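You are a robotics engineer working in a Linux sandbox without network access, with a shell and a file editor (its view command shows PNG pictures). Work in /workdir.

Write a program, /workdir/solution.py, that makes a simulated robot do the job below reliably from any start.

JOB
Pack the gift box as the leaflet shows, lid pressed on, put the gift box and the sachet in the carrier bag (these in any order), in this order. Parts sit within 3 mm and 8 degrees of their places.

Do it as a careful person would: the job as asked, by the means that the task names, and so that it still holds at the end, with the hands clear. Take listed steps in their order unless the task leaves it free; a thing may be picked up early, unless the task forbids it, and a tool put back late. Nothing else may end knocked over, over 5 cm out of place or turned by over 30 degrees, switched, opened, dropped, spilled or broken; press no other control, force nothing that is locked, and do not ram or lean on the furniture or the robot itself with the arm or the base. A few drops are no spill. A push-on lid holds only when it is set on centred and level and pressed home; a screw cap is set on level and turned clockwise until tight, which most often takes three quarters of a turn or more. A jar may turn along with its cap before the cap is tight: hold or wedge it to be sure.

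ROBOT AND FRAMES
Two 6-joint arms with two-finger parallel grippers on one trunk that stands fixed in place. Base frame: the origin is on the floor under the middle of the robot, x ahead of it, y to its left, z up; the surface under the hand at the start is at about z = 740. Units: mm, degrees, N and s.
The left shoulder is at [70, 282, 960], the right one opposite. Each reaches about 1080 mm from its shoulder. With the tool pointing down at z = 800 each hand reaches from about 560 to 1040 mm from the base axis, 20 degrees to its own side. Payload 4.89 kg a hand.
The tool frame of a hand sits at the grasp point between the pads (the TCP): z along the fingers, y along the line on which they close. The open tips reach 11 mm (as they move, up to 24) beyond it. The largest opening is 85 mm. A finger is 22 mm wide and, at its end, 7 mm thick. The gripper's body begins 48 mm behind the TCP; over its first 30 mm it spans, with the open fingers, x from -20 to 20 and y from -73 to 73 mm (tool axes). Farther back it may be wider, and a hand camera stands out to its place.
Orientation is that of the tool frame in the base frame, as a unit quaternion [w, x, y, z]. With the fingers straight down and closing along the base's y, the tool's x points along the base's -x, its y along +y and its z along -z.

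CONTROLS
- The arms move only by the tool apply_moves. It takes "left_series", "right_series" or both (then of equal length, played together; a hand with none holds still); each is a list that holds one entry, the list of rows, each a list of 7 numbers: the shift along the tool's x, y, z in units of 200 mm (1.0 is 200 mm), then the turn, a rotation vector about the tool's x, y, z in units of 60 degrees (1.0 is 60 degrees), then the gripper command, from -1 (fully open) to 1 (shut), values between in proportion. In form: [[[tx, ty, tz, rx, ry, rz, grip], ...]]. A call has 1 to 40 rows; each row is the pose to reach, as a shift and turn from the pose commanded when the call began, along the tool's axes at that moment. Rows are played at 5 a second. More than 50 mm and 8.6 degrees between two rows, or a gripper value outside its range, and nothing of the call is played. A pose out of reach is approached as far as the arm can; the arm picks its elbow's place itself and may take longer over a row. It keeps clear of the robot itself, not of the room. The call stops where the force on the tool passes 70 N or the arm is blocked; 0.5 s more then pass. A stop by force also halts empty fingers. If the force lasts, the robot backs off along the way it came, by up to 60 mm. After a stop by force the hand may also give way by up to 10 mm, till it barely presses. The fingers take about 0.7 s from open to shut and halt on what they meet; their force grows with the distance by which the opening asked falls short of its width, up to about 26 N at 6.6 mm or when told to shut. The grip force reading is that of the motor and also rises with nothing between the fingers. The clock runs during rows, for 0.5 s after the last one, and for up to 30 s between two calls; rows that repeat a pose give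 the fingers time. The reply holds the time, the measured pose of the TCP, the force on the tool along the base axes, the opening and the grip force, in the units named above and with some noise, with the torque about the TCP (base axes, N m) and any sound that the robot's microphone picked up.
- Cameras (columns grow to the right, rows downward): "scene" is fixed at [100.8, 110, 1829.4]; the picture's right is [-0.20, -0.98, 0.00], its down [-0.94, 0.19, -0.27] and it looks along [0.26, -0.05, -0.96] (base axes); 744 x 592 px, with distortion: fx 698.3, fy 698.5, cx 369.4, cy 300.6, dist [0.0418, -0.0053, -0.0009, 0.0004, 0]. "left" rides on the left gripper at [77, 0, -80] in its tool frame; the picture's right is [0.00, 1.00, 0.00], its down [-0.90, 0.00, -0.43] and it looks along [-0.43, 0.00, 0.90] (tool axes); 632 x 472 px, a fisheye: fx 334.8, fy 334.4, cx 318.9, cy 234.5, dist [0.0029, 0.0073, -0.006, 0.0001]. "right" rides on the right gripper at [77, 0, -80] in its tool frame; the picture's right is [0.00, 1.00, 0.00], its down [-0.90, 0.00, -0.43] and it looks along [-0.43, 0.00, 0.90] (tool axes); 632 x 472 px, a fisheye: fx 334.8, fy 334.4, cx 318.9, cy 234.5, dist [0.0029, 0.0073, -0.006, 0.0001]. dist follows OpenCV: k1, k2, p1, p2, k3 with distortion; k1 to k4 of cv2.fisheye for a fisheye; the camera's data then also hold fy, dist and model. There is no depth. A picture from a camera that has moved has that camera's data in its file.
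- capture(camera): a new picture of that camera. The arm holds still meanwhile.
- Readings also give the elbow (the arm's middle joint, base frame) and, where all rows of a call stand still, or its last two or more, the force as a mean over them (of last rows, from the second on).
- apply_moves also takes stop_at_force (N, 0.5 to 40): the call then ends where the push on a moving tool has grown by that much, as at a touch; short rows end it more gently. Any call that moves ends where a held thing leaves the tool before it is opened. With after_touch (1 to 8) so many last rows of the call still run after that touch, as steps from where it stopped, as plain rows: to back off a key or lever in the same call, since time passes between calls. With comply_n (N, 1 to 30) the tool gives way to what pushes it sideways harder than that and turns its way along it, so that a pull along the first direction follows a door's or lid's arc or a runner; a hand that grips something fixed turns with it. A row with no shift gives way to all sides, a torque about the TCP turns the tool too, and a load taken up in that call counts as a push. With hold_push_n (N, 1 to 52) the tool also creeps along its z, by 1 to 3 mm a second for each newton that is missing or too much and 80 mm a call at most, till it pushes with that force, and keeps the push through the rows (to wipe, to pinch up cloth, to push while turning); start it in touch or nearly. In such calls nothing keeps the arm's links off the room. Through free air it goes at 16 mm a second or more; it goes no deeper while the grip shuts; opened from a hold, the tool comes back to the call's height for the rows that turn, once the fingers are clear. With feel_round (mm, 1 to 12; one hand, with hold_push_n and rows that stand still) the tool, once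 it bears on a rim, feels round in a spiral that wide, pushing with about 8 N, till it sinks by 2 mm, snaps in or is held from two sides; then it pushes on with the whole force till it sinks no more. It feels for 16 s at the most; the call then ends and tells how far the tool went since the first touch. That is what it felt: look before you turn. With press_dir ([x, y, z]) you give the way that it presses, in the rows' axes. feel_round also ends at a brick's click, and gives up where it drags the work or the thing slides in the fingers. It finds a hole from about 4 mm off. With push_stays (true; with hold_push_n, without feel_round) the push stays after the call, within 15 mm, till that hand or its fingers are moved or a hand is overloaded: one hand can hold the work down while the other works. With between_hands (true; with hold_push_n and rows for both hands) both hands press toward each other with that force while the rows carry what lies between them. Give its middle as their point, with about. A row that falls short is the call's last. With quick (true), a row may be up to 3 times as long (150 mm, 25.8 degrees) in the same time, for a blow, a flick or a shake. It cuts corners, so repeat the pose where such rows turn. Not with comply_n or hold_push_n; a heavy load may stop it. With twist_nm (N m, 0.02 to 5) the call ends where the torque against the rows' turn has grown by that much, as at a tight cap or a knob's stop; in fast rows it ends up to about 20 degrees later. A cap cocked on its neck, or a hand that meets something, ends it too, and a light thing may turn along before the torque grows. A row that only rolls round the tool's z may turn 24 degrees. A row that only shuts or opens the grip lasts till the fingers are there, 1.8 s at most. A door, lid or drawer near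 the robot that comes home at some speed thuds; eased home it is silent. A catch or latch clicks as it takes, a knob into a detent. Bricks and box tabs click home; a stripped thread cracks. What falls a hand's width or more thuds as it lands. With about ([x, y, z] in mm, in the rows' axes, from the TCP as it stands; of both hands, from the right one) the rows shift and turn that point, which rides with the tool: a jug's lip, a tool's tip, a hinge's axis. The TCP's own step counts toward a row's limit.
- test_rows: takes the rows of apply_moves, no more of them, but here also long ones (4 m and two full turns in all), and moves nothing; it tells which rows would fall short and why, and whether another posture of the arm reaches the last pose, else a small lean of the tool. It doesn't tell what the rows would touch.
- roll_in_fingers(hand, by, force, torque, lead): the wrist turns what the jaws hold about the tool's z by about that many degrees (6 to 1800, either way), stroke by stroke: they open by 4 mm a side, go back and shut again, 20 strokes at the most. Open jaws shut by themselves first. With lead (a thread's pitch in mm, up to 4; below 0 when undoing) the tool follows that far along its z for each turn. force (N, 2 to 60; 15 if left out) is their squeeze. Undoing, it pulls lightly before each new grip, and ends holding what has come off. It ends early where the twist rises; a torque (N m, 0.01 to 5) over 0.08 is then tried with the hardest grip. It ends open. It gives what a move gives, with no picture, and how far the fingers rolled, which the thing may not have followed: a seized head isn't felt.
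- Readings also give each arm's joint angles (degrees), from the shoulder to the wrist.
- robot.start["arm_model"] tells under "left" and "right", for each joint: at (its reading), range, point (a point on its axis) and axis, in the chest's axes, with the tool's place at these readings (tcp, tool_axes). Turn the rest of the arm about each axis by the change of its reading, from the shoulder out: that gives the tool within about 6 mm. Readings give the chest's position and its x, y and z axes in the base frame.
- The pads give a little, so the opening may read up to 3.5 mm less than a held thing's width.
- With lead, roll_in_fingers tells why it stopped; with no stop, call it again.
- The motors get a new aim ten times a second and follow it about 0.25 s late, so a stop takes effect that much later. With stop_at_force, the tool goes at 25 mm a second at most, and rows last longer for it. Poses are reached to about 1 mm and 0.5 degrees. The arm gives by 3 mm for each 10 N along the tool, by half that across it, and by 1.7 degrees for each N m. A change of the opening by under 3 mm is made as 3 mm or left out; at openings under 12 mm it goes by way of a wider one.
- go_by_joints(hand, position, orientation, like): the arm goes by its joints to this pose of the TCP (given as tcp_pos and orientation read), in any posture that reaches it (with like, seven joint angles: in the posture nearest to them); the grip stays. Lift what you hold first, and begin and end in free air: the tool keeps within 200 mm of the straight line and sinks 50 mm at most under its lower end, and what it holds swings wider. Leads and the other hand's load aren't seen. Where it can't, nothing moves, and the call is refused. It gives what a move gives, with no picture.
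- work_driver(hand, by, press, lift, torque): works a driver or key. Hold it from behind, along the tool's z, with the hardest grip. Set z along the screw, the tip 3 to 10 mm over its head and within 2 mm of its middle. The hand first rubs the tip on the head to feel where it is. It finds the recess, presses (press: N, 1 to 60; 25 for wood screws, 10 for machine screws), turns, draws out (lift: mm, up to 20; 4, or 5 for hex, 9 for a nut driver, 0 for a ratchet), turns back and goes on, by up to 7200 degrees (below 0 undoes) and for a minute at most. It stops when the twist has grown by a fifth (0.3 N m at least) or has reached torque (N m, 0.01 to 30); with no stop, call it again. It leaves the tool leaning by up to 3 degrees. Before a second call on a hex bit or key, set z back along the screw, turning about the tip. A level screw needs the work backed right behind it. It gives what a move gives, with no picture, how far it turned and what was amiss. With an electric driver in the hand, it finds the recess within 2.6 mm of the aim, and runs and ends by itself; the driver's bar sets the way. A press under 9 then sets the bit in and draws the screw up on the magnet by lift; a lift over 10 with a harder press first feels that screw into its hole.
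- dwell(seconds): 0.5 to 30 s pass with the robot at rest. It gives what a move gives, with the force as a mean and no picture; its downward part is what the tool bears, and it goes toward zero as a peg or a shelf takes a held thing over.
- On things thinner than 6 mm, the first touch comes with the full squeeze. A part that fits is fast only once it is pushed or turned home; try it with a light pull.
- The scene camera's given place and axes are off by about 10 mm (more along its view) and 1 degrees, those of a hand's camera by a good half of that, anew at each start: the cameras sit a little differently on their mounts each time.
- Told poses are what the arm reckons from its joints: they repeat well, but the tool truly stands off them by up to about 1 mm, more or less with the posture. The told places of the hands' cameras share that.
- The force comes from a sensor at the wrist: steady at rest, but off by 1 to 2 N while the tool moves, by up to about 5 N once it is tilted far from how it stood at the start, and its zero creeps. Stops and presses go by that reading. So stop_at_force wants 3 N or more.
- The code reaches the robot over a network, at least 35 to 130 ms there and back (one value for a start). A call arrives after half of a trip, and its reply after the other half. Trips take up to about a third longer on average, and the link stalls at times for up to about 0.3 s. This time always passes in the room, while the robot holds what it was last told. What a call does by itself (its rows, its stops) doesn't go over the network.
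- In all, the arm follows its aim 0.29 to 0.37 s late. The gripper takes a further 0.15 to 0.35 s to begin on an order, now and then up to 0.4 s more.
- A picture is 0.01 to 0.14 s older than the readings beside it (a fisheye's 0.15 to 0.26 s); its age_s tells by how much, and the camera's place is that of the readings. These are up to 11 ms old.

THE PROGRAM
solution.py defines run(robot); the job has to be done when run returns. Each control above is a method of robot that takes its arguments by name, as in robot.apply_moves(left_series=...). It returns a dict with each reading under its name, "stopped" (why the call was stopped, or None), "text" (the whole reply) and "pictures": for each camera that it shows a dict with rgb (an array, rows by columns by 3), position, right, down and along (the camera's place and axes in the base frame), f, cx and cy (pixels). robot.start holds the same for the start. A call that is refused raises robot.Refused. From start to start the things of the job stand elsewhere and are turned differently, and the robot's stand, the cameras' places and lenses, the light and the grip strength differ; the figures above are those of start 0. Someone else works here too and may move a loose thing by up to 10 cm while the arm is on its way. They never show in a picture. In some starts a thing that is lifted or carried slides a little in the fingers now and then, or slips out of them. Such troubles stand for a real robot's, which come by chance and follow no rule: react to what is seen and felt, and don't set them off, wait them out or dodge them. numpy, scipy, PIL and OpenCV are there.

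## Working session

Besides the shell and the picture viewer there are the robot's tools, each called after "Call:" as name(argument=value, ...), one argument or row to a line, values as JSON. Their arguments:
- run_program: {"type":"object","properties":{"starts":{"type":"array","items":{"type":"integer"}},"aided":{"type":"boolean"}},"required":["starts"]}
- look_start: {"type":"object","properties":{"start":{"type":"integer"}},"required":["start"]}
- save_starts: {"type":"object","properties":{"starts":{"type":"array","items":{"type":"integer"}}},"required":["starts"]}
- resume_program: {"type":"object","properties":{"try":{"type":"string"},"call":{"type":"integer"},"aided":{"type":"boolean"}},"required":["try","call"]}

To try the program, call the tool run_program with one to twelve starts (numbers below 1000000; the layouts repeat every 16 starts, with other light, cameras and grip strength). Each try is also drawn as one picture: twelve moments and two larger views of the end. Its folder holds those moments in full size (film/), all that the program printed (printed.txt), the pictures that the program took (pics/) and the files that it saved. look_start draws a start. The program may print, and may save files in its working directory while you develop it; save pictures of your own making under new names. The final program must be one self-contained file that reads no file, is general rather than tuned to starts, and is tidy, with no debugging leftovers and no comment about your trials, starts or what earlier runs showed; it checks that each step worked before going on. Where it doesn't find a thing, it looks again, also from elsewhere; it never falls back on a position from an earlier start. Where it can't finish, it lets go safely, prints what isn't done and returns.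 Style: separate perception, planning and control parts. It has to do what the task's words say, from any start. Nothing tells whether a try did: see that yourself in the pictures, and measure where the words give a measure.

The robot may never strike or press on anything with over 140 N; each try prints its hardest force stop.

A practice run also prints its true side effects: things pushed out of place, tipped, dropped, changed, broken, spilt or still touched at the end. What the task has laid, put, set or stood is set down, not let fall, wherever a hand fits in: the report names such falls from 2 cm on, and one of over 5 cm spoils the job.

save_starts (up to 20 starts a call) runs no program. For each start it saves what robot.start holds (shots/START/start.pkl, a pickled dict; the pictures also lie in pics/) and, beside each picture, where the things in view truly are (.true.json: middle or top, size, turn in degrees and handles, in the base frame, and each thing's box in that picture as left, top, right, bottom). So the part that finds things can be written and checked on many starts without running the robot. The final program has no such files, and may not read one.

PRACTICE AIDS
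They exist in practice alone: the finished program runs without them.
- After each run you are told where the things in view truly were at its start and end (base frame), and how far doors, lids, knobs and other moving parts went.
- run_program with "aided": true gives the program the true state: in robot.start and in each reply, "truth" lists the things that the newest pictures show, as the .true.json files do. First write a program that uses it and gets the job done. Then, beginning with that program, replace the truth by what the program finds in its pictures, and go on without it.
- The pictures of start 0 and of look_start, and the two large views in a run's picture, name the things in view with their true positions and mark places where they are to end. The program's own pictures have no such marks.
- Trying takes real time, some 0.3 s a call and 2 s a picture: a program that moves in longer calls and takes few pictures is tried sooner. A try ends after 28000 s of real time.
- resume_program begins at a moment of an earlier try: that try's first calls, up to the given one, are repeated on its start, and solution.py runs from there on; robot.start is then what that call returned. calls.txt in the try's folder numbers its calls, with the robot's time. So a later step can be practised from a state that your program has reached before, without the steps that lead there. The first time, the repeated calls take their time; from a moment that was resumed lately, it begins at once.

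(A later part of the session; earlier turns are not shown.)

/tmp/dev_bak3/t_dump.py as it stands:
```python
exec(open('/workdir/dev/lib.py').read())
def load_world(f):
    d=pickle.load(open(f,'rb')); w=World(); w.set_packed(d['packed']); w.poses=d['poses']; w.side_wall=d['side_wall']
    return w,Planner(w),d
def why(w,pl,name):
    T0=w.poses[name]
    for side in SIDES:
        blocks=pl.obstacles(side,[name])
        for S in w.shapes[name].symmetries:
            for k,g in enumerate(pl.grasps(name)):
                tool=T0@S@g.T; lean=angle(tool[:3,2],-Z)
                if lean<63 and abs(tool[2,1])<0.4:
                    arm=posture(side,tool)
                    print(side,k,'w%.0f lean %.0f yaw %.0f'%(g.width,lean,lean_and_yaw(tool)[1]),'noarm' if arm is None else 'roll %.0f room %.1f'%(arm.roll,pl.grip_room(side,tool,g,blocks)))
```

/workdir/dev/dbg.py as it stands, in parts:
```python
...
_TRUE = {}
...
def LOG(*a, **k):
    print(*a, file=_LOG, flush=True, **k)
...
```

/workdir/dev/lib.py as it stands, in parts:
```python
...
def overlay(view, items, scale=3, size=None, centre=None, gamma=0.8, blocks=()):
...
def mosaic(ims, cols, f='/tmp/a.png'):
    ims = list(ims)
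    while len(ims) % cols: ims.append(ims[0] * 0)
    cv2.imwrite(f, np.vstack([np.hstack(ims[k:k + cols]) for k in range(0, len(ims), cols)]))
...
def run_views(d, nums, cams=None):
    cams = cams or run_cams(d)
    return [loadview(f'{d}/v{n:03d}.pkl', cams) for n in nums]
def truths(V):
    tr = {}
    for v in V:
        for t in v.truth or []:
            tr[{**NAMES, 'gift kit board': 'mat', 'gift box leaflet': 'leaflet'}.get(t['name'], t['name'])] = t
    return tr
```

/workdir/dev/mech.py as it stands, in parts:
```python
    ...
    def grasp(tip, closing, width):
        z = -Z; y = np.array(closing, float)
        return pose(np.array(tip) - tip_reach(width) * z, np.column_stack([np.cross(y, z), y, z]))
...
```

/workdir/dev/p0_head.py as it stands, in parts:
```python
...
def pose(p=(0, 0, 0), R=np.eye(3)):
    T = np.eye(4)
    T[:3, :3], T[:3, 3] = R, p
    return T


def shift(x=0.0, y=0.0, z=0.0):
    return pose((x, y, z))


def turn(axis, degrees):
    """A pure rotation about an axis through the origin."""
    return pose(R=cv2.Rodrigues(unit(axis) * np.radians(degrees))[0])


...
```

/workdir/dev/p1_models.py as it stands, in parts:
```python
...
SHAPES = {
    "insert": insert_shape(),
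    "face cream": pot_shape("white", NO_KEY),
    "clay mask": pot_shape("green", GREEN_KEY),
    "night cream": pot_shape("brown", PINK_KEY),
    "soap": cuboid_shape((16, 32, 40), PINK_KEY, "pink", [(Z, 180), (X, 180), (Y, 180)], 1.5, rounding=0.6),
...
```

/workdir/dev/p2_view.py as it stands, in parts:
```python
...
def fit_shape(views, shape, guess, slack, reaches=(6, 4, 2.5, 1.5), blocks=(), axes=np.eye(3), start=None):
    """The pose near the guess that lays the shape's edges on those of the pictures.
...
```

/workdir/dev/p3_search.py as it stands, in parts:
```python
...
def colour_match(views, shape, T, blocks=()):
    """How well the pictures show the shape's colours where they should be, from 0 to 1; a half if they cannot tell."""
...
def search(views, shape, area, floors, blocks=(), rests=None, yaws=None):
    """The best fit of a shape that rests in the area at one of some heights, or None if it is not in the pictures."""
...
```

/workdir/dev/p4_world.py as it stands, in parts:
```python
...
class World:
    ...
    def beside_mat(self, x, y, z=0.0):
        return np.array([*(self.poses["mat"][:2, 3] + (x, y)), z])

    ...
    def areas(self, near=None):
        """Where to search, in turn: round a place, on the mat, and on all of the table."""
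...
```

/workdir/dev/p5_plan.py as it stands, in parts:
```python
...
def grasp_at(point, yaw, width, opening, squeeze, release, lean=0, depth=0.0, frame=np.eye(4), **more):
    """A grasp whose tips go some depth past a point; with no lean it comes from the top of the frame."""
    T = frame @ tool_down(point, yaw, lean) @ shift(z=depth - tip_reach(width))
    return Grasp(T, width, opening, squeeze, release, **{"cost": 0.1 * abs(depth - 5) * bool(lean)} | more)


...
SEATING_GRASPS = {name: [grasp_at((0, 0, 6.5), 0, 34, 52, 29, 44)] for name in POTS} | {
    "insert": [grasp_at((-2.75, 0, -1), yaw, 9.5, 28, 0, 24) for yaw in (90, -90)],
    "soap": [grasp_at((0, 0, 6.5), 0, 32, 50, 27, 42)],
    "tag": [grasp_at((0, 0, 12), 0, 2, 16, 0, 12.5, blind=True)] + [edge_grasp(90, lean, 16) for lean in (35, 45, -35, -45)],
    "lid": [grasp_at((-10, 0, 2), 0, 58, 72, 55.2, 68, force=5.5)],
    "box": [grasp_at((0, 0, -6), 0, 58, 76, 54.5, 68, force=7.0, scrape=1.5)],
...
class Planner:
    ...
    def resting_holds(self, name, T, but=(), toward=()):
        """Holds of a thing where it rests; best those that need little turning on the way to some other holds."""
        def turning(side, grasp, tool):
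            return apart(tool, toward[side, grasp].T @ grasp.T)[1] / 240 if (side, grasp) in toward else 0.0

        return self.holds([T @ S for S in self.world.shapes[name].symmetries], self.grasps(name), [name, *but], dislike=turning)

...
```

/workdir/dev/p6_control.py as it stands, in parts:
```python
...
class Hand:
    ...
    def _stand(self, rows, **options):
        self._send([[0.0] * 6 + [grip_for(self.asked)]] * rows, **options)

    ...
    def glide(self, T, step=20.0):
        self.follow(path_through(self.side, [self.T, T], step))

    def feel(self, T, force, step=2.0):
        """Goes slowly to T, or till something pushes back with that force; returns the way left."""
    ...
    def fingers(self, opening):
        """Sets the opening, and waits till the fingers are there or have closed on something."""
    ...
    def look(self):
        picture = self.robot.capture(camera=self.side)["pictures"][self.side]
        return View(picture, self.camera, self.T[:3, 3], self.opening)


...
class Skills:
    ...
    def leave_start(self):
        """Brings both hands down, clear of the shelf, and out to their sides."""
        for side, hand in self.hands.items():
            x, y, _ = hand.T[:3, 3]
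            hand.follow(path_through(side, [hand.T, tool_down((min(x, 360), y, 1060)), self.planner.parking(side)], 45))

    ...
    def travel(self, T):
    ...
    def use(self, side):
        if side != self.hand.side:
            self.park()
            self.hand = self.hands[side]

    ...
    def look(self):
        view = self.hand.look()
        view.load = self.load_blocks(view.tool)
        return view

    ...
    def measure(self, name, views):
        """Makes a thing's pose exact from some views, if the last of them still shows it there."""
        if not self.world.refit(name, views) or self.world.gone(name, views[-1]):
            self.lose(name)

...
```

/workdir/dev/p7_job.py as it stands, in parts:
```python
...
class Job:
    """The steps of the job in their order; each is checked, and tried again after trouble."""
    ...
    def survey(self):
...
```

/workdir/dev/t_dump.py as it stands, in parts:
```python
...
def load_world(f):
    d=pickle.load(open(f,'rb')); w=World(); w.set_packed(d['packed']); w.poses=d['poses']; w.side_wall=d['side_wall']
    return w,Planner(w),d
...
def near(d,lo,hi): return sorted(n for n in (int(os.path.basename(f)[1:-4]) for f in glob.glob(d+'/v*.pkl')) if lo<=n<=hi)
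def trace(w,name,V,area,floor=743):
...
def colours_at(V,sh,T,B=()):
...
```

```bash
cd /workdir; cat > /tmp/t.py <<'EOF'
exec(open('/workdir/dev/t_dump.py').read())
d='/workdir/runs/029_start133'; w,pl,dd=load_world(d+'/w078.pkl'); V=run_views(d,[71,74,78])
tr=truths(V)['bag']; T=pose(tr['centre'])@turn(Z,90); print(tr)
sh=SHAPES['bag']
print(w.areas(np.array([*w.beside_mat(15,-430)[:2],820]))[1])
trace(w,'bag',V,w.areas(np.array([*w.beside_mat(15,-430)[:2],820]))[1])
colours_at(V,sh,T)
f=fit_shape(V,sh,T,[4,4,2,3,3,5],(8,4,3,2,1.5)); print(f.support,f.count,colour_match(V,sh,f.T))
mosaic([overlay(v,[(sh,T)],scale=1) for v in V],3)
EOF
python3 /tmp/t.py
```

```text
{'name': 'carrier bag', 'centre': [431.0, -372.0, 802.0], 'corners': [[496.0, -490.0, 740.0], [496.0, -255.0, 740.0], [366.0, -254.0, 803.0], [366.0, -489.0, 740.0]], 'top_z': 972.0}
[[ 212.01  632.01]
 [-588.46 -158.46]]
0.28 [ 450.01 -376.9   805.5 ] 92 [0. 0. 1.] -> [ 454.35 -370.79  802.5 ] 90 0.41 col 0.71 476
0.25 [ 444.72 -413.93  805.5 ] 84 [ 0. -0.  1.] -> [ 435.34 -403.97  798.96] 82 0.14 col 0.78 552
0.18 [ 434.14 -487.97  805.5 ] 92 [0. 0. 1.] -> [ 420.11 -478.83  824.21] 90 0.16 col 0.45 470
0.17 [ 434.14 -530.28  805.5 ] 92 [0. 0. 1.] -> [ 420.84 -538.65  823.87] 90 0.15 col 0.46 422
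0.13 [ 502.9  -324.02  805.5 ] 4 [ 0. -0.  1.] -> [ 512.19 -321.03  817.32] 1 0.24 col 0.52 438
0.13 [ 529.34 -424.5   805.5 ] 0 [ 0. -0.  1.] -> [ 535.6  -422.07  804.86] 0 0.16 col 0.55 435
0.10 [ 524.05 -398.06  805.5 ] 27 [ 0. -0.  1.] -> [ 518.55 -389.4   815.95] 22 0.16 col 0.58 526
0.10 [ 502.9  -440.37  805.5 ] 122 [0. 0. 1.] -> [ 498.07 -448.88  797.98] 119 0.18 col 0.62 508
gold 72 0.83 [ 0.51  0.89 -0.12  0.22] | 
gold 72 0.68 [ 0.54  0.89 -0.09  0.07] | 
gold 72 0.66 [ 0.53  0.94 -0.13  0.1 ] | 
0.7811464709803576 538 0.7121841222083108
```

View /tmp/a.png

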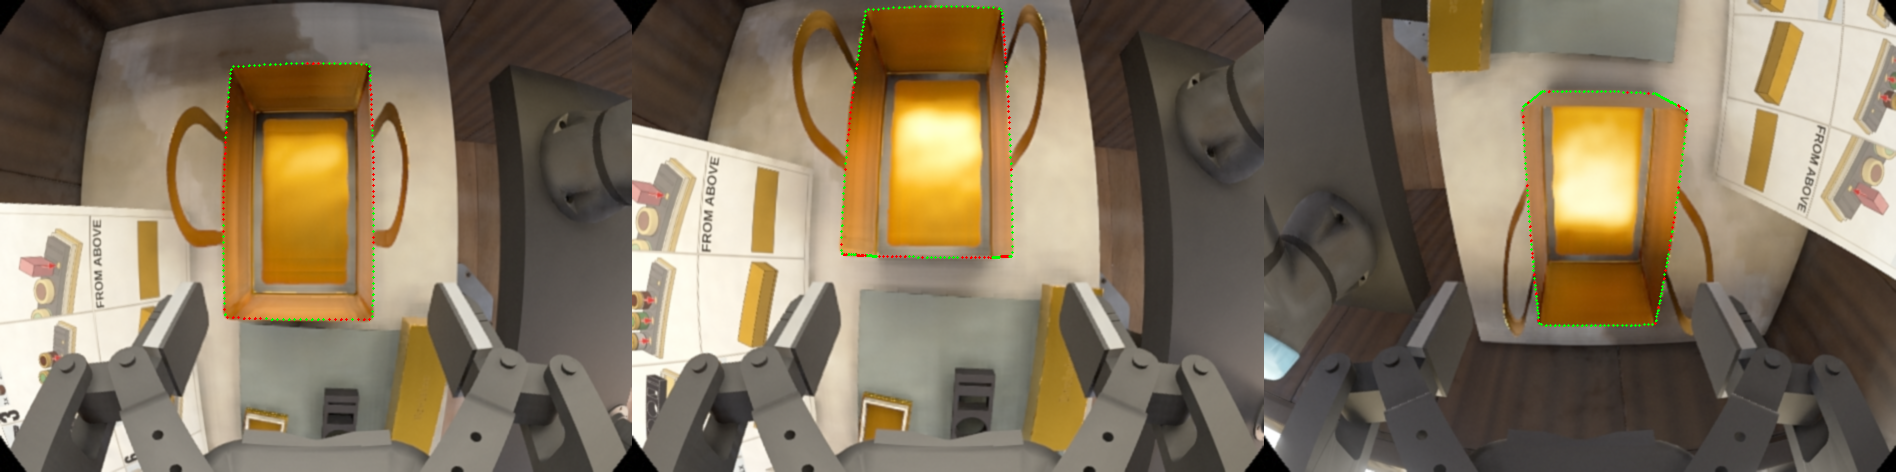

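```bash
cd /workdir; sed -n '/^class Fit/,/^def calibrate/p' dev/p2_view.py
```

```text
class Fit:
    """A pose, the share of the edges in view that the pictures bear out, and how many points are in view."""
    T: np.ndarray
    support: float
    count: int

    def beats(self, other):
        """Whether it is clearly the better fit, and not just because less of it is in view."""
        return self.support > other.support + 0.15 and self.support * self.count > other.support * other.count


def fit_shape(views, shape, guess, slack, reaches=(6, 4, 2.5, 1.5), blocks=(), axes=np.eye(3), start=None):
    """The pose near the guess that lays the shape's edges on those of the pictures.

    slack gives the guess's uncertainty: shifts along and turns about the given axes.
    """
    frame = np.kron(np.eye(2), axes)
    prior = frame @ np.diag(1 / np.square(slack)) @ frame.T
    T = (guess if start is None else start).copy()
    for reach in reaches:
        found = [find_edges(view, shape, T, reach, blocks) for view in views]
        edges = Edges(*(np.concatenate([getattr(e, name) for e in found]) for name in Edges.__annotations__))
        slopes, error, step = pose_slopes(edges, T[:3, 3]), pose_error(T, guess), np.zeros(6)
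        for width in (2 * reach, reach, reach):
            weighted = slopes.T * robust_weights(edges, edges.offset - slopes @ step, width)
            normal = weighted @ slopes + prior
            step = np.linalg.solve(normal, weighted @ edges.offset - prior @ error)
        T = nudged(T, step)
    hits = sum(agreeing(e, e.offset - pose_slopes(e, T[:3, 3]) @ step, 0.5 * (len(views) > 1)) for e in found)
    return Fit(T, hits / (edges.expected.sum() + 3), len(edges.index))


def best_of(fits):
    return max(fits, key=lambda fit: fit.support, default=None)


def fit_around(views, shape, T, blocks):
    """The best fit some way off a pose; a long thing looks much the same when shifted along itself or turned round."""
    long = shape.size[0] > 100
    flips = (0, 180) if long and len(shape.symmetries) == 1 else (0,)
    starts = [T @ turn(Z, flip) @ shift(x) for flip in flips for x in (range(-60, 61, 10) if long else (0,))]
    return best_of(fit_shape(views, shape, start, [8, 8, 0.5, 0.5, 0.5, 10], (20, 12, 6, 3, 1.5), blocks) for start in starts)


def agreeing(edges, left_over, play=0.0):
    """How many edges of one view lie where they should, when the view may be off by some play."""
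    if play:
        weighted = edges.gradient.T * robust_weights(edges, left_over, 5)
        normal = weighted @ edges.gradient + np.eye(3) / play ** 2
        left_over = left_over - edges.gradient @ np.linalg.solve(normal, weighted @ left_over)
    return float((edges.weight * np.exp(-0.5 * (left_over / 0.9) ** 2)).sum())


def adjust(camera, views, things):
    """Refines a camera's place together with the poses of some level things, given as (shape, pose).

    Returns the things' poses and the support of the view that fits worst.
    """
    poses = [T for _, T in things]
    size = 6 + 6 * len(things)
    prior = np.diag(1 / np.square([5, 5, 12, 0.6, 0.6, 0.6] + [30, 30, 0.3, 0.1, 0.1, 10] * len(things)))
    for reach in (14, 10, 7, 5, 3, 2, 1.5, 1.5):
        rows = []
        for view, (k, (shape, _)) in itertools.product(views, enumerate(things)):
            edges = find_edges(view, shape, poses[k], reach)
            slopes = np.zeros((len(edges.index), size))
            slopes[:, :6] = -pose_slopes(edges, view.T[:3, 3]) @ np.kron(np.eye(2), view.T[:3, :3])
            slopes[:, 6 + 6 * k:12 + 6 * k] = pose_slopes(edges, poses[k][:3, 3])
            rows.append((edges, slopes))
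        error = np.concatenate([pose_error(camera.correction, np.eye(4))]
                               + [pose_error(T, guess) for T, (_, guess) in zip(poses, things)])
        step = np.zeros(size)
        for width in (2 * reach, reach, reach):
            normal, right = prior.copy(), -prior @ error
            for edges, slopes in rows:
                weighted = slopes.T * robust_weights(edges, edges.offset - slopes @ step, width)
                normal, right = normal + weighted @ slopes, right + weighted @ edges.offset
            step = np.linalg.solve(normal, right)
        camera.correction = camera.correction @ twist(step[:6])
        poses = [nudged(T, step[6 + 6 * k:12 + 6 * k]) for k, T in enumerate(poses)]
    hits = [(agreeing(edges, edges.offset - slopes @ step, 0.5), edges.expected.sum()) for edges, slopes in rows]
    hits = np.reshape(hits, (len(views), -1, 2)).sum(axis=1)
    return poses, min((hit / expected for hit, expected in hits if expected > 100), default=0.0)


def calibrate(camera, views, things, found_in):
```

```bash
cd /workdir; awk '/===== pack the tag 1/{f=1} f' runs/029_start139/log.txt | grep -v "capture" | cut -c1-190 | grep -v "^#.*left  \[\|^#.*right  \[" | head -50; echo; awk '/===== pack the tag 0/{f=1} f' runs/029_start141/log.txt | grep -v "capture" | cut -c1-170 | grep -v "^#.*left  \[\|^#.*right  \[" | grep -v "^box refit\|^sachet refit\|^lid refit\|^rim" | head -120
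```

```text
===== pack the tag 1 recover
#298 t556.5 right {'stop_at_force': 8} [432.9, -28.2, 906.5] F [0.0, -0.2, -0.4] M [0.01, -0.01, -0.01] w 0.0 18.7  
tag SEAT [-0.85 -0.85 -0.08 -0.84 -2.65  0.79] rise 0.2 s 0.29 255 col 0.06
box refit 8 [np.float64(0.74), np.float64(0.78)] 1140 col 1.01 moved [ 0.13 -0.21  0.  ] err [1.3 1.  0.2] tilt 0.0
lid refit 8 [np.float64(0.93), np.float64(0.58), np.float64(0.34)] 880 col 1.00 moved [0.87 0.21 0.23] err [1.3 0.1 0.8] tilt 6.8
rim 0 -189 upright 0.99
sachet refit 8 [np.float64(0.78), np.float64(0.75)] 544 col 0.95 moved [ 0.42  1.31 -0.05] err [ 0.9  0.8 -0.4] tilt 0.0
proposals 26
tag refit 8 [np.float64(0.95)] 682 col 0.98 moved [ 0.  0. -0.] err [0.8 0.4 2.1] tilt 71.3
print lead 0.144 upright 0.32
===== pack the tag 1 
tag transfers 0 []
tag transfers 141 [('right', 10.4, False), ('left', 10.2, False), ('right', 10.6, False), ('left', 10.3, False)]
tag refit 1 [np.float64(0.93)] 117 col 0.95 moved [ 0.15 -0.22 -0.39] err [0.9 0.2 1.7] tilt 71.9
tag newest 0.93 117
tag refit 2 [np.float64(0.93)] 238 col 0.96 moved [ 0.03  0.1  -0.04] err [1.  0.3 1.6] tilt 72.2
tag newest 0.89 122
tag refit 3 [np.float64(0.94)] 361 col 0.94 moved [ 0.01 -0.01  0.11] err [1.  0.3 1.8] tilt 72.0
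tag newest 0.94 122
#335 t626.6 right {'stop_at_force': 6} [399.5, -0.6, 780.3] F [0.0, -0.4, 1.2] M [0.02, -0.03, 0.02] w 45.6 0.1  
TRUTH tag [406.0, 1.0, 757.0] -> [405.0, 1.0, 782.0] 73
tag lifted, error [-0.55 -0.    0.41 -0.   -0.    0.  ]
TRUTH tag [405.0, 1.0, 782.0] -> [350.0, -77.0, 778.0] 91
tag in hand [ 0.44  0.06 -0.   -0.15 -0.38  0.01] s 0.94 57
TRUTH tag [350.0, -77.0, 778.0] -> [351.0, -77.0, 756.0] 91
TRUTH tag [351.0, -77.0, 756.0] -> [351.0, -77.0, 748.0] 91
#342 t636.4 right {'stop_at_force': 3.5} [353.2, -78.3, 772.0] F [0.6, -0.3, 1.9] M [-0.04, 0.01, 0.05] w 34.0 8.9 stopped in row 6 (right hand): the force on the tool changed by as much as 
tag transfers 1 [('left', 6.8, True)]
tag refit 1 [np.float64(0.95), np.float64(0.88)] 124 col 0.91 moved [0.1  0.17 0.01] err [0.4 0.4 0. ] tilt 90.0
tag newest 0.89 124
no way from [342.1 -85.1 858.6] (array([ 10.67, -10.38,   0.  ]), 45.21304967327398) to [ 415.53 -140.22  809.45] (array([38.74, 39.04, -0.  ]), -44.781815131597924)
TROUBLE there is no free way for the left hand w351.pkl
===== pack the tag 2 recover
#352 t656.3 left {'stop_at_force': 8} [336.8, -91.2, 889.6] F [0.2, 0.4, -1.5] M [-0.02, 0.0, 0.0] w 46.8 0.1  
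box refit 6 [np.float64(0.77), np.float64(0.77)] 1072 col 0.98 moved [-0.64 -0.64 -0.17] err [0.7 0.4 0. ] tilt 0.0
lid refit 6 [np.float64(0.94), np.float64(0.55), np.float64(0.3)] 848 col 1.02 moved [-0.62  0.08  0.06] err [0.7 0.2 0.9] tilt 6.9
rim 0 -158 upright 0.99
sachet refit 6 [np.float64(0.78), np.float64(0.78)] 467 col 0.88 moved [-0.53 -1.31  0.01] err [ 0.4 -0.5 -0.4] tilt 0.0
tag refit 6 [np.float64(0.95), np.float64(0.89)] 306 col 0.88 moved [-0.05 -1.11  0.04] err [ 0.4 -0.7  0. ] tilt 90.0
print lead 0.042 upright 0.00
===== pack the tag 2 
tag transfers 1 [('left', 6.8, True)]
tag refit 1 [np.float64(0.95), np.float64(0.9)] 124 col 0.81 moved [ 0.2   0.67 -0.03] err [ 0.6 -0.1  0. ] tilt 90.0
tag newest 0.91 124
no way from [343.1 -87.6 859.7] (array([ 10.45, -10.86,   0.  ]), 44.84833034711626) to [ 415.35 -140.99  809.46] (array([38.94, 38.84, -0.  ]), -45.07557164210657)
TROUBLE there is no free way for the left hand w375.pkl
===== pack the tag 3 recover
#376 t691.8 left {'stop_at_force': 8} [337.1, -93.4, 890.9] F [-0.1, 1.2, -1.6] M [-0.11, -0.05, -0.02] w 46.8 0.1  
box refit 6 [np.float64(0.66), np.float64(0.66)] 1055 col 0.95 moved [-0.05 -0.07  0.13] err [0.6 0.3 0.1] tilt 0.0
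lid refit 6 [np.float64(0.93), np.float64(0.6), np.float64(0.48)] 766 col 1.01 moved [-0.21 -0.21 -0.33] err [ 0.5 -0.   0.6] tilt 6.7

===== pack the tag 0 
tag transfers 2 [('right', 0.6, True), ('left', 0.7, True)]
tag refit 1 [np.float64(0.89), np.float64(0.82)] 79 col 0.95 moved [ 0.43 -0.46 -0.14] err [ 0.8 -1.6  0. ] tilt 0.0
tag newest 0.82 80
tag refit 2 [np.float64(0.9), np.float64(0.89)] 162 col 0.96 moved [ 0.06  0.02 -0.03] err [ 0.8 -1.5  0. ] tilt 0.0
tag newest 0.92 83
tag refit 3 [np.float64(0.92), np.float64(0.87)] 286 col 0.97 moved [-0.11  0.04  0.06] err [ 0.7 -1.5  0.1] tilt 0.0
tag newest 0.91 83
#289 t531.0 right {'stop_at_force': 6} [406.3, 111.3, 802.3] F [-0.1, -0.3, 0.0] M [0.04, -0.03, 0.01] w 15.5 0.2  
TRUTH tag [406.0, 113.0, 766.0] -> [406.0, 113.0, 792.0] 0
tag lifted, error [-0.15 -0.   -0.09  0.    0.08  0.  ]
>>> DROP tag row 19
TRUTH tag [406.0, 113.0, 792.0] -> [437.0, -59.0, 763.0] 90
TROUBLE what the hand held has slipped out w295.pkl
===== pack the tag 1 recover
tag SEAT [-0.41 -0.77 -0.02 -0.12 -0.5  -0.08] rise 0.0 s 0.30 287 col 0.02
proposals 35
proposals 71
proposals 43
proposals 71
tag refit 9 [np.float64(0.33)] 510 col 0.13 moved [ 1.07 -0.83 -0.22] err [ 44.8 -27.1  84.7] tilt 12.6
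proposals 911
proposals 4767
tag SEAT [-0.38 -0.76 -0.05 -0.49 -0.41 -0.69] rise 0.1 s 0.27 566 col 0.05
proposals 27
proposals 69
proposals 44
proposals 70
tag refit 18 [np.float64(0.22)] 1019 col 0.31 moved [0.91 0.84 0.66] err [ 44.6 -25.4  85.5] tilt 7.2
proposals 893
proposals 4747
===== pack the tag 1 
TROUBLE the tag is not to be seen w353.pkl
===== pack the tag 2 recover
tag SEAT [ 0.29 -0.37  0.02 -0.6  -0.32 -0.38] rise 0.2 s 0.28 303 col 0.06
proposals 26
proposals 72
proposals 41
proposals 69
tag refit 9 [np.float64(0.16)] 742 col 0.36 moved [ 1.    0.04 -0.86] err [ 44.7 -26.2  84. ] tilt 8.2
proposals 943
proposals 4713
tag SEAT [-0.06 -0.59  0.03 -0.98 -0.34 -0.22] rise 0.3 s 0.26 582 col 0.05
proposals 26
proposals 67
proposals 41
proposals 70
tag refit 18 [np.float64(0.18)] 1271 col 0.31 moved [-0.58  0.99 -1.41] err [ 43.1 -25.3  83.5] tilt 12.2
proposals 917
proposals 4808
===== pack the tag 2 
TROUBLE the tag is not to be seen w411.pkl
===== pack the tag 3 recover
tag SEAT [-1.88  0.14 -6.81  0.34 -1.9   1.88] rise -6.7 s 0.27 285 col 0.02
proposals 25
tag refit 9 [np.float64(0.76)] 218 col 0.59 moved [-0.16 -0.1  -0.  ] err [ 30.4 -40.6 -17.8] tilt 2.8
print lead 0.000 upright 1.00
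===== pack the tag 3 
tag transfers 0 []
tag transfers 0 []
box transfers 34 [('left', -24.2, False), ('left', -23.8, False), ('right', -23.2, False), ('right', -22.9, False)]
box newest 0.86 215
box newest 0.80 302
box newest 0.76 270
#457 t957.7 left {'stop_at_force': 6} [490.0, -32.9, 768.3] F [0.6, 1.2, 0.5] M [-0.16, 0.08, 0.0] w 76.5 0.0  
TRUTH box [490.0, -32.0, 755.0] -> [490.0, -32.0, 780.0] 0
TRUTH insert [490.0, -33.0, 762.0] -> [490.0, -33.0, 787.0] 0
TRUTH face cream [489.0, 33.0, 770.0] -> [489.0, 33.0, 795.0] 0
TRUTH clay mask [489.0, -9.0, 770.0] -> [489.0, -9.0, 795.0] 0
TRUTH night cream [490.0, -51.0, 770.0] -> [490.0, -51.0, 795.0] 0
TRUTH soap [489.0, -87.0, 770.0] -> [489.0, -86.0, 795.0] 0
box lifted, error [-0.24  0.    0.03 -0.    0.24 -0.  ]
TRUTH box [490.0, -32.0, 780.0] -> [325.0, 149.0, 789.0] 0
TRUTH insert [490.0, -33.0, 787.0] -> [325.0, 148.0, 796.0] 0
box in hand [ 0.06 -0.29  0.19 -0.03  0.07 -0.17] s 0.79 200
TRUTH box [325.0, 149.0, 789.0] -> [326.0, 149.0, 766.0] 0
TRUTH insert [325.0, 148.0, 796.0] -> [326.0, 149.0, 773.0] 0
TRUTH box [326.0, 149.0, 766.0] -> [326.0, 149.0, 755.0] 0
TRUTH insert [326.0, 149.0, 773.0] -> [326.0, 149.0, 762.0] 0
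TRUTH face cream [324.0, 214.0, 781.0] -> [325.0, 214.0, 770.0] 0
TRUTH clay mask [325.0, 173.0, 781.0] -> [325.0, 173.0, 770.0] 0
TRUTH night cream [326.0, 130.0, 781.0] -> [326.0, 130.0, 770.0] 0
TRUTH soap [325.0, 95.0, 781.0] -> [325.0, 95.0, 770.0] 0
#464 t969.8 left {'stop_at_force': 3.5} [326.1, 148.8, 768.7] F [-0.1, 0.9, -1.3] M [-0.13, -0.02, -0.01] w 57.5 12.5 stopped in row 8 (left hand): the force on the tool 
tag transfers 6 [('left', 0.7, True), ('right', 0.7, True), ('left', 2.6, True), ('right', 3.2, True)]
tag refit 1 [np.float64(0.0)] 124 col 0.02 moved [ 0.42 -3.11  0.07] err [ 30.9 -43.7 -17.7] tilt 4.7
TROUBLE the tag is not where it was w471.pkl
===== pack the tag 4 recover
#472 t982.3 left {'stop_at_force': 8} [447.2, -99.7, 887.7] F [0.0, 1.0, 0.3] M [-0.13, -0.01, -0.05] w 68.0 0.1  
tag SEAT [ 0.04 -0.62  0.44 -0.15 -0.08 -0.48] rise 0.5 s 0.21 338 col 0.02
proposals 4
proposals 70
proposals 38
proposals 73
tag refit 9 [np.float64(0.07)] 887 col 0.05 moved [-4.59  0.14  0.03] err [ 25.9 -40.4 -17.8] tilt 2.6
proposals 321
tag refit 9 [np.float64(0.83)] 979 col 0.86 moved [-0. -0.  0.] err [-0.7 -0.6  0.8] tilt 90.3
print lead 0.026 upright -0.01
===== pack the tag 4 
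tag transfers 0 []
tag transfers 0 []
lid transfers 59 [('left', -1.7, False), ('left', -1.7, False), ('left', -1.6, False), ('left', -1.6, False)]
lid newest 0.94 216
lid newest 0.53 140
lid around 0.58 107 (63.613013873745984, 0.07296312979349956)
lid newest 0.44 140
lid around 0.51 102 (63.54372939216213, 0.140878200683376)
TROUBLE the lid is not where it was w511.pkl
===== pack the tag 5 recover
#512 t1073.2 left {'stop_at_force': 8} [308.2, -74.9, 850.4] F [0.0, 1.3, -0.2] M [-0.18, -0.01, -0.01] w 72.0 0.0  
tag refit 9 [np.float64(0.87)] 576 col 0.97 moved [-0.3  -0.23  0.33] err [-1.  -0.8  1.1] tilt 89.8
print lead 0.025 upright 0.00
proposals 28
===== pack the tag 5 
tag transfers 0 []
tag transfers 0 []
lid transfers 58 [('right', -1.7, False), ('right', -1.6, False), ('right', -1.6, False), ('right', -1.5, False)]
lid newest 0.93 216
lid newest 0.95 140
lid newest 0.94 140
```

```bash
cd /workdir; cat > /tmp/t.py <<'EOF'
exec(open('/workdir/dev/t_dump.py').read())
d='/workdir/runs/029_start141'; N=near(d,296,325); print(N); V=run_views(d,N)
w,pl,dd=load_world(d+'/w353.pkl')
tr=truths(V)['tag']; print(tr)
mosaic([overlay(v,[],scale=2,size=(150,150),centre=np.array(tr['centre'])) for v in V[:10]],5)
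EOF
sed -n 20,33p dev/lib.py; python3 /tmp/t.py
```

```text
def overlay(view, items, scale=3, size=None, centre=None, gamma=0.8, blocks=()):
    im = cv2.resize((255 * np.clip(view.raw / 255, 0, 1) ** gamma).astype(np.uint8)[..., ::-1].copy(), None, fx=scale, fy=scale, interpolation=cv2.INTER_CUBIC)
    for shape, T in items:
        e = find_edges(view, shape, T, 1.5, blocks)
        for uv, w, o in zip(view.pixels(e.points), e.weight / e.expected, e.offset):
            cv2.circle(im, tuple(int(round(x * 4)) for x in (uv + 0.5) * scale - 0.5), 4, (0, 255, 0) if w > 0.3 and abs(o) < 1 else (0, 0, 255), -1, shift=2)
    if size:
        c = (view.pixels(items[0][1][:3, 3]) if centre is None else np.array(centre)) * scale
        im = cv2.getRectSubPix(im, size, (float(c[0]), float(c[1])))
    return im
def mosaic(ims, cols, f='/tmp/a.png'):
    ims = list(ims)
    while len(ims) % cols: ims.append(ims[0] * 0)
    cv2.imwrite(f, np.vstack([np.hstack(ims[k:k + cols]) for k in range(0, len(ims), cols)]))
[298, 301, 304, 307, 310, 313, 317, 320, 323]
{'name': 'small thank-you tag', 'centre': [437.0, -59.0, 763.0], 'size': [34.0, 2.0, 40.0], 'yaw': 133.0, 'tilt': 90, 'foot_top_z': [746.0, 780.0]}
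```

```bash
cd /workdir; sed -i 's/size=(150,150),centre=np.array(tr\[.centre.\])/size=(300,300),centre=v.pixels(np.array(tr["centre"]))/' /tmp/t.py; python3 /tmp/t.py
```

```text
[298, 301, 304, 307, 310, 313, 317, 320, 323]
{'name': 'small thank-you tag', 'centre': [437.0, -59.0, 763.0], 'size': [34.0, 2.0, 40.0], 'yaw': 133.0, 'tilt': 90, 'foot_top_z': [746.0, 780.0]}
```

View /tmp/a.png

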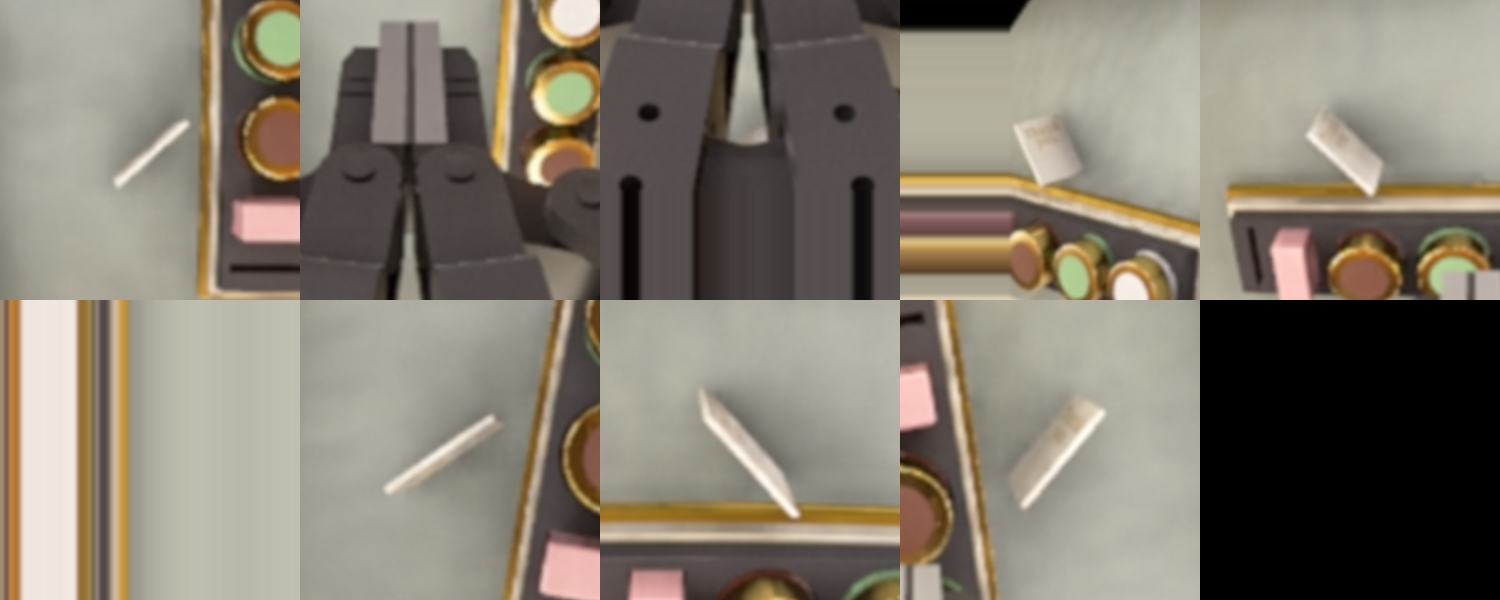

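```bash
cd /workdir; sed -n 22,36p dev/p1_models.py; sed -n '/^def tag_shape/,/^def /p' dev/p1_models.py; sed -n '/^def insert_shape/,/^def /p' dev/p1_models.py; grep -n "^WELLS_X\|^POCKET\|SLOT_X *=" dev/p1_models.py
cat > /tmp/s.py <<'EOF'
import re,glob,os,collections
import numpy as np
R=collections.defaultdict(list)
for d in sorted(glob.glob('/workdir/runs/02[3-9]_*')):
    if not os.path.exists(d+'/log.txt'): continue
    L=open(d+'/log.txt').read().split('\n'); seq=[]
    idx=[i for i,l in enumerate(L) if ' lifted, error' in l]+[len(L)]
    for a,b in zip(idx,idx[1:]):
        nm=L[a].split(' lifted')[0]; seg=L[a:b]
        end=next((k for k,l in enumerate(seg) if l.startswith(('=====','TROUBLE')) or ' transfers ' in l), len(seg))
        part=seg[:end+1]
        if any('>>> DROP' in l for l in part): continue
        drop=any('TROUBLE' in l and ('slipped' in l or 'not in the hand' in l) for l in part)
        sl=[np.array(re.search(r'\[(.*?)\]',l).group(1).split(),float) for l in part if ' in hand ' in l]
        s=max([np.linalg.norm(x[:3]) for x in sl] or [0])
        bs=[float(l.split()[-1]) for l in part if 'BAG short' in l or ('tag PECK' in l)]
        if nm in('sachet',) and bs: s=bs[0]
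        if nm=='tag' and bs: s=bs[-1]
        R[nm].append((drop,s)); seq.append(nm[:3]+('!' if drop else '(%.0f)'%s if s>3 else ''))
    if any('!' in x or '(' in x for x in seq): print(d[-12:],' '.join(seq))
for n,v in R.items(): print(n,len(v),'drops',sum(x[0] for x in v),'slides',sorted(round(x[1]) for x in v if x[1]>3))
EOF
python3 /tmp/s.py
```

```text
def finger_blocks(opening):
    """The two fingers and their links in the tool frame, the pads first."""
    y, tip = opening / 2, tip_reach(opening)
    inner, outer = (y + 7.5, tip - 44.5), (y + 25.5, tip - 51.0)
    knuckle = (62.0 - max(0.0, 44.0 - opening) * 0.14, -66.0 - opening * 0.25)
    parts = [block((-11, y, tip - 38), (11, y + 7.5, tip)),
             block((-7, y + 7.5, tip - 38), (7, y + 14, tip - 11)),
             bar(inner, outer, 13.5, 6.5), bar(inner, (13.2, -77.5), 19.5, 6.5), bar(outer, knuckle, 13.5, 6.5),
             bar(knuckle, (30.6, -83.5), 13.5, 6.5)]
    return [side for part in parts for side in (part, part.moved(turn(Z, 180)))]


PALM = [block((-30, -38, -92), (30, 38, -64)), block((-40, -40, -190), (40, 40, -92))]
CAMERA_HOUSING = [Block(CAMERA_MOUNT @ shift(z=-16), np.full(3, 18.0)), block((40, -12, -135), (85, 12, -105))]
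def tag_shape():
    """A white card; in shadow its face may be darker than what lies beside it."""
    shape = cuboid_shape((34, 2, 40), WHITE_KEY, "white", [(Z, 180), (Y, 180)], 1.2, creases=False)
    shape.edges[np.abs(shape.edges[:, 5]) > 0.9, 15:18] = NO_KEY
    shape.sure = 0.7
    return shape


INSERT_SIZE = (175.6, 43.6, 24.0)
WELLS_X = (-65.85, -23.8, 18.3)
POCKET_X, SLOT_X = 54.0, 77.0
INSERT_TOP = 19.0


def add_holes(shape, z):
def insert_shape():
    shape = cuboid_shape(INSERT_SIZE, DARK_KEY, "dark", [(Z, 360), (X, 360), (Y, 360)], 3.0)
    add_holes(shape, INSERT_SIZE[2] / 2)
    return shape


def box_shape(packed=()):
178:WELLS_X = (-65.85, -23.8, 18.3)
179:POCKET_X, SLOT_X = 54.0, 77.0
s/023_start3 ins fac nig soa tag lid lid(5) lid lid lid! lid box sac
/024_start13 ins fac cla cla nig nig tag tag! tag tag! tag tag
025_start100 ins(4) ins ins fac fac fac fac fac fac fac
025_start101 ins fac fac cla nig nig(9) nig nig soa tag lid box sac
/025_start96 ins fac cla nig soa tag lid box sac sac(4) sac
/025_start98 ins fac cla nig soa tag lid box sac! sac
026_start105 ins fac cla nig soa soa soa! soa soa tag lid box
026_start106 ins fac cla! cla cla cla nig soa(11) tag lid box sac
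/026_start97 ins fac cla nig soa tag lid box sac(20) sac(8) sac
027_start105 ins(5) fac cla nig soa soa soa(10) tag lid box sac sac!
027_start108 ins fac cla nig(23) nig soa tag lid box sac
027_start112 ins fac cla nig soa tag lid box sac(18) sac(7) sac
027_start113 ins fac cla nig soa tag lid box sac(14) sac(8) sac
027_start116 ins fac fac cla nig soa tag lid box sac(4)
027_start117 ins fac fac cla nig nig soa tag lid! lid box sac
027_start118 ins(3) fac fac cla nig soa tag lid box sac sac
028_start105 ins fac cla nig soa(12) soa soa tag lid(6) box sac
028_start112 ins fac cla nig(4) soa tag lid(3) box sac sac sac
028_start126 ins fac cla nig soa! soa soa soa tag lid box sac
028_start127 ins fac cla nig nig soa tag lid box sac! sac
028_start128 ins fac cla nig! nig soa tag lid box sac sac sac
028_start129 ins fac cla nig soa tag lid box sac sac sac! sac! sac sac
028_start130 ins fac cla nig soa tag! lid
029_start133 ins fac fac cla nig nig! nig soa box! box tag tag lid box sac(6)
029_start134 ins fac fac cla nig soa tag lid box sac sac! sac(4)
029_start136 ins fac cla cla nig soa soa tag lid box sac! sac
029_start138 ins fac cla cla cla nig soa! soa lid tag lid box sac! sac! sac! sac! sac
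029_start142 ins fac cla nig(7) soa soa box tag(3) tag! tag lid box! box sac
insert 67 drops 0 slides [3, 4, 5]
face cream 79 drops 0 slides []
night cream 80 drops 2 slides [4, 7, 9, 23]
soap 82 drops 3 slides [10, 11, 12]
tag 65 drops 4 slides [3, 8]
lid 66 drops 2 slides [3, 5, 6]
box 102 drops 2 slides []
sachet 79 drops 11 slides [4, 4, 4, 6, 7, 8, 8, 14, 14, 18, 20]
clay mask 74 drops 1 slides []
```

```bash
cd /workdir; cat dev/xbuild.sh; cat > dev/x_seam.py <<'EOF'

def run(robot):
    job = Job(robot); s = job.skills; w = job.world
    s.leave_start()
    job.survey()
    for name, heights, opening in (("sachet", (45, 42, 38, 34, 30.5, 27, 24, 21, 18, 14, 8, 0), 44), ("tag", (12, 8, 4, 0), 16)):
        hold = job.planner.resting_holds(name, w.poses[name])
        (side, grasp), h = min(((k, v) for k, v in hold.items() if k[1] is SEATING_GRASPS[name][0]), key=lambda kv: kv[1].cost)
        s.use(side); hand = s.hand; w.poses[name] = h.T
        hand.fingers(opening)
        s.travel(h.T @ grasp.T @ shift(z=-60))
        s.measure(name, [s.look()])
        for z in heights:
            T = w.poses[name] @ grasp_at((0, 0, z), 0, 2.5, 34, 0, 13).T
            hand.glide(T, 10)
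            hand.fingers(0); hand._stand(3)
            o = hand.opening, hand.squeeze, hand.readings[side + "_ft_force"]
            try: hand.glide(shift(z=15) @ T, 10)
            except Trouble as e: LOG(e)
            hand._stand(4)
            s.look()
            LOG("SEAM", name, z, o, "lifted", hand.opening, hand.readings[side + "_ft_force"], _TRUE[name]["centre"], hand.T[:3, 3])
            hand.feel(T, 4)
            hand.fingers(opening)
        hand.glide(shift(z=80) @ hand.T)
EOF
sh dev/xbuild.sh seam
```

```text
#!/bin/sh
cd /workdir && cat dev/p[0-7]_*.py dev/x_$1.py dev/dbg.py > solution.py && python -c "import ast;ast.parse(open('solution.py').read())"
```

Call:
run_program(
  starts=[140],
  aided=true,
)

```text
start 140: the program ran to its end; ended at 357 s after 217 calls; force stops 0; side effects: none; picture: runs/030_start140/film.png
truly, at the start (base frame, mm): gift box middle [527.0, -85.0, 755.0], turned -92.0 degrees; black box insert middle [447.0, -82.0, 758.0], turned -92.0 degrees; mini face cream pot middle [319.0, 153.0, 763.0], turned 125.0 degrees; mini clay mask pot middle [514.0, 90.0, 766.0], turned 118.0 degrees; mini night cream pot middle [316.0, 93.0, 763.0], turned 169.0 degrees; pink guest soap middle [472.0, 288.0, 760.0], turned 137.0 degrees; small thank-you tag middle [448.0, 63.0, 766.0], turned -92.0 degrees; gold box lid middle [344.0, -75.0, 767.0], turned -92.0 degrees; carrier bag middle [481.0, -422.0, 802.0]; sachet middle [373.0, 261.0, 794.0], turned 98.0 degrees; lip balm leaflet middle [689.0, -25.0, 1480.0], turned -90.0 degrees
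truly, at the end (base frame, mm): gift box middle [527.0, -85.0, 755.0], turned -92.0 degrees; black box insert middle [447.0, -82.0, 758.0], turned -92.0 degrees; mini face cream pot middle [319.0, 153.0, 763.0], turned 125.0 degrees; mini clay mask pot middle [514.0, 90.0, 766.0], turned 118.0 degrees; mini night cream pot middle [315.0, 93.0, 763.0], turned 169.0 degrees; pink guest soap middle [472.0, 288.0, 760.0], turned 137.0 degrees; small thank-you tag middle [448.0, 63.0, 766.0], turned -93.0 degrees; gold box lid middle [344.0, -75.0, 767.0], turned -92.0 degrees; carrier bag middle [481.0, -422.0, 802.0]; sachet middle [374.0, 258.0, 794.0], turned 98.0 degrees; gift kit board middle [456.0, 8.0, 751.0], turned -92.0 degrees; gift box leaflet middle [717.0, -122.0, 873.0], turned -90.0 degrees; white carton right bottom flap middle [389.0, 858.0, 744.0], turned to -0.0 degrees (shut 90.0, open 0.0); red tape gun middle [490.0, 627.0, 769.0], turned 10.0 degrees; white carton back bottom flap middle [385.0, 894.0, 751.0], turned to 0.0 degrees (shut 90.0, open 0.0); white carton right wall middle [471.0, 858.0, 744.0], turned to 2.0 degrees (shut 90.0, open 0.0)
truly, parts that move: white carton right bottom flap turns from 90 (shut) to 0 (open) degrees: -0 at the start, -0 to -0 on the way, -0 at the end; white carton back bottom flap turns from 90 (shut) to 0 (open) degrees: 0 at the start, 0 to 0 on the way, 0 at the end; white carton right wall turns from 90 (shut) to 0 (open) degrees: 2 at the start, 2 to 2 on the way, 2 at the end; white carton back wall turns from 90 (shut) to 0 (open) degrees: 178 at the start, 178 to 178 on the way, 178 at the end
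```

```bash
cd /workdir; grep "SEAM\|left the" runs/030_start140/log.txt | cut -c1-200
```

```text
SEAM sachet 45 (2.4, 18.4, [0.2, -0.1, 0.5]) lifted 2.4 [0.5, 0.0, -0.5] [373.0, 261.0, 809.0] [372.9 261.7 877.9]
SEAM sachet 42 (2.4, 18.3, [0.8, 0.0, -0.2]) lifted 2.4 [-0.3, -0.2, -1.0] [375.0, 260.0, 809.0] [373.9 261.3 875. ]
SEAM sachet 38 (2.4, 18.1, [0.2, -0.6, 0.0]) lifted 2.4 [0.1, -0.1, -1.1] [374.0, 259.0, 810.0] [373.3 261.5 871.2]
SEAM sachet 34 (2.4, 17.8, [0.0, -0.6, 0.4]) lifted 2.4 [0.0, 0.1, -0.8] [374.0, 258.0, 808.0] [372.8 261.5 866.3]
SEAM sachet 30.5 (2.4, 18.5, [0.2, -0.1, 0.2]) lifted 2.4 [-0.1, -0.1, -0.9] [374.0, 259.0, 809.0] [373.3 262.  863.1]
SEAM sachet 27 (2.4, 18.7, [0.4, 0.2, -0.3]) lifted 2.4 [0.0, 0.5, -0.9] [375.0, 258.0, 809.0] [374.2 261.5 860. ]
SEAM sachet 24 (2.4, 18.0, [0.0, -0.3, 2.2]) lifted 2.4 [0.1, -0.1, -0.8] [374.0, 257.0, 808.0] [373.4 261.1 856.1]
SEAM sachet 21 (6.4, 23.0, [0.4, 0.4, 0.7]) lifted 6.4 [-0.3, 0.4, -0.8] [374.0, 258.0, 808.0] [373.7 262.1 853.4]
SEAM sachet 18 (7.7, 23.7, [-0.1, 0.0, 0.9]) lifted 7.7 [0.0, -0.3, -0.7] [373.0, 258.0, 808.0] [372.9 261.3 850.7]
SEAM sachet 14 (9.9, 23.7, [0.5, 0.1, 1.4]) lifted 9.9 [0.0, -0.1, -0.5] [374.0, 259.0, 807.0] [373.  262.1 845.8]
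SEAM sachet 8 (12.8, 23.7, [0.0, 0.3, 2.2]) lifted 12.8 [-0.3, -0.1, -1.4] [374.0, 257.0, 807.0] [373.4 261.3 839.8]
SEAM sachet 0 (16.3, 23.4, [0.0, 0.4, 2.0]) lifted 16.3 [0.2, 0.2, -1.0] [374.0, 258.0, 807.0] [373.3 261.7 832. ]
SEAM tag 12 (1.9, 17.9, [-0.2, 0.5, -0.1]) lifted 1.9 [-0.2, 0.4, -0.6] [448.0, 64.0, 781.0] [447.9  64.2 817. ]
SEAM tag 8 (1.9, 17.9, [-0.2, -0.7, -0.1]) lifted 1.9 [-0.7, -0.4, -1.0] [448.0, 64.0, 781.0] [448.6  63.8 813.4]
SEAM tag 4 (1.9, 18.0, [-0.3, -0.2, 0.2]) lifted 1.9 [-0.7, -0.1, -0.9] [448.0, 63.0, 782.0] [448.4  64.  809.1]
SEAM tag 0 (1.9, 17.5, [-0.8, 0.4, -0.2]) lifted 1.9 [-0.7, 0.1, -0.7] [448.0, 62.0, 781.0] [448.3  63.9 805.5]
```

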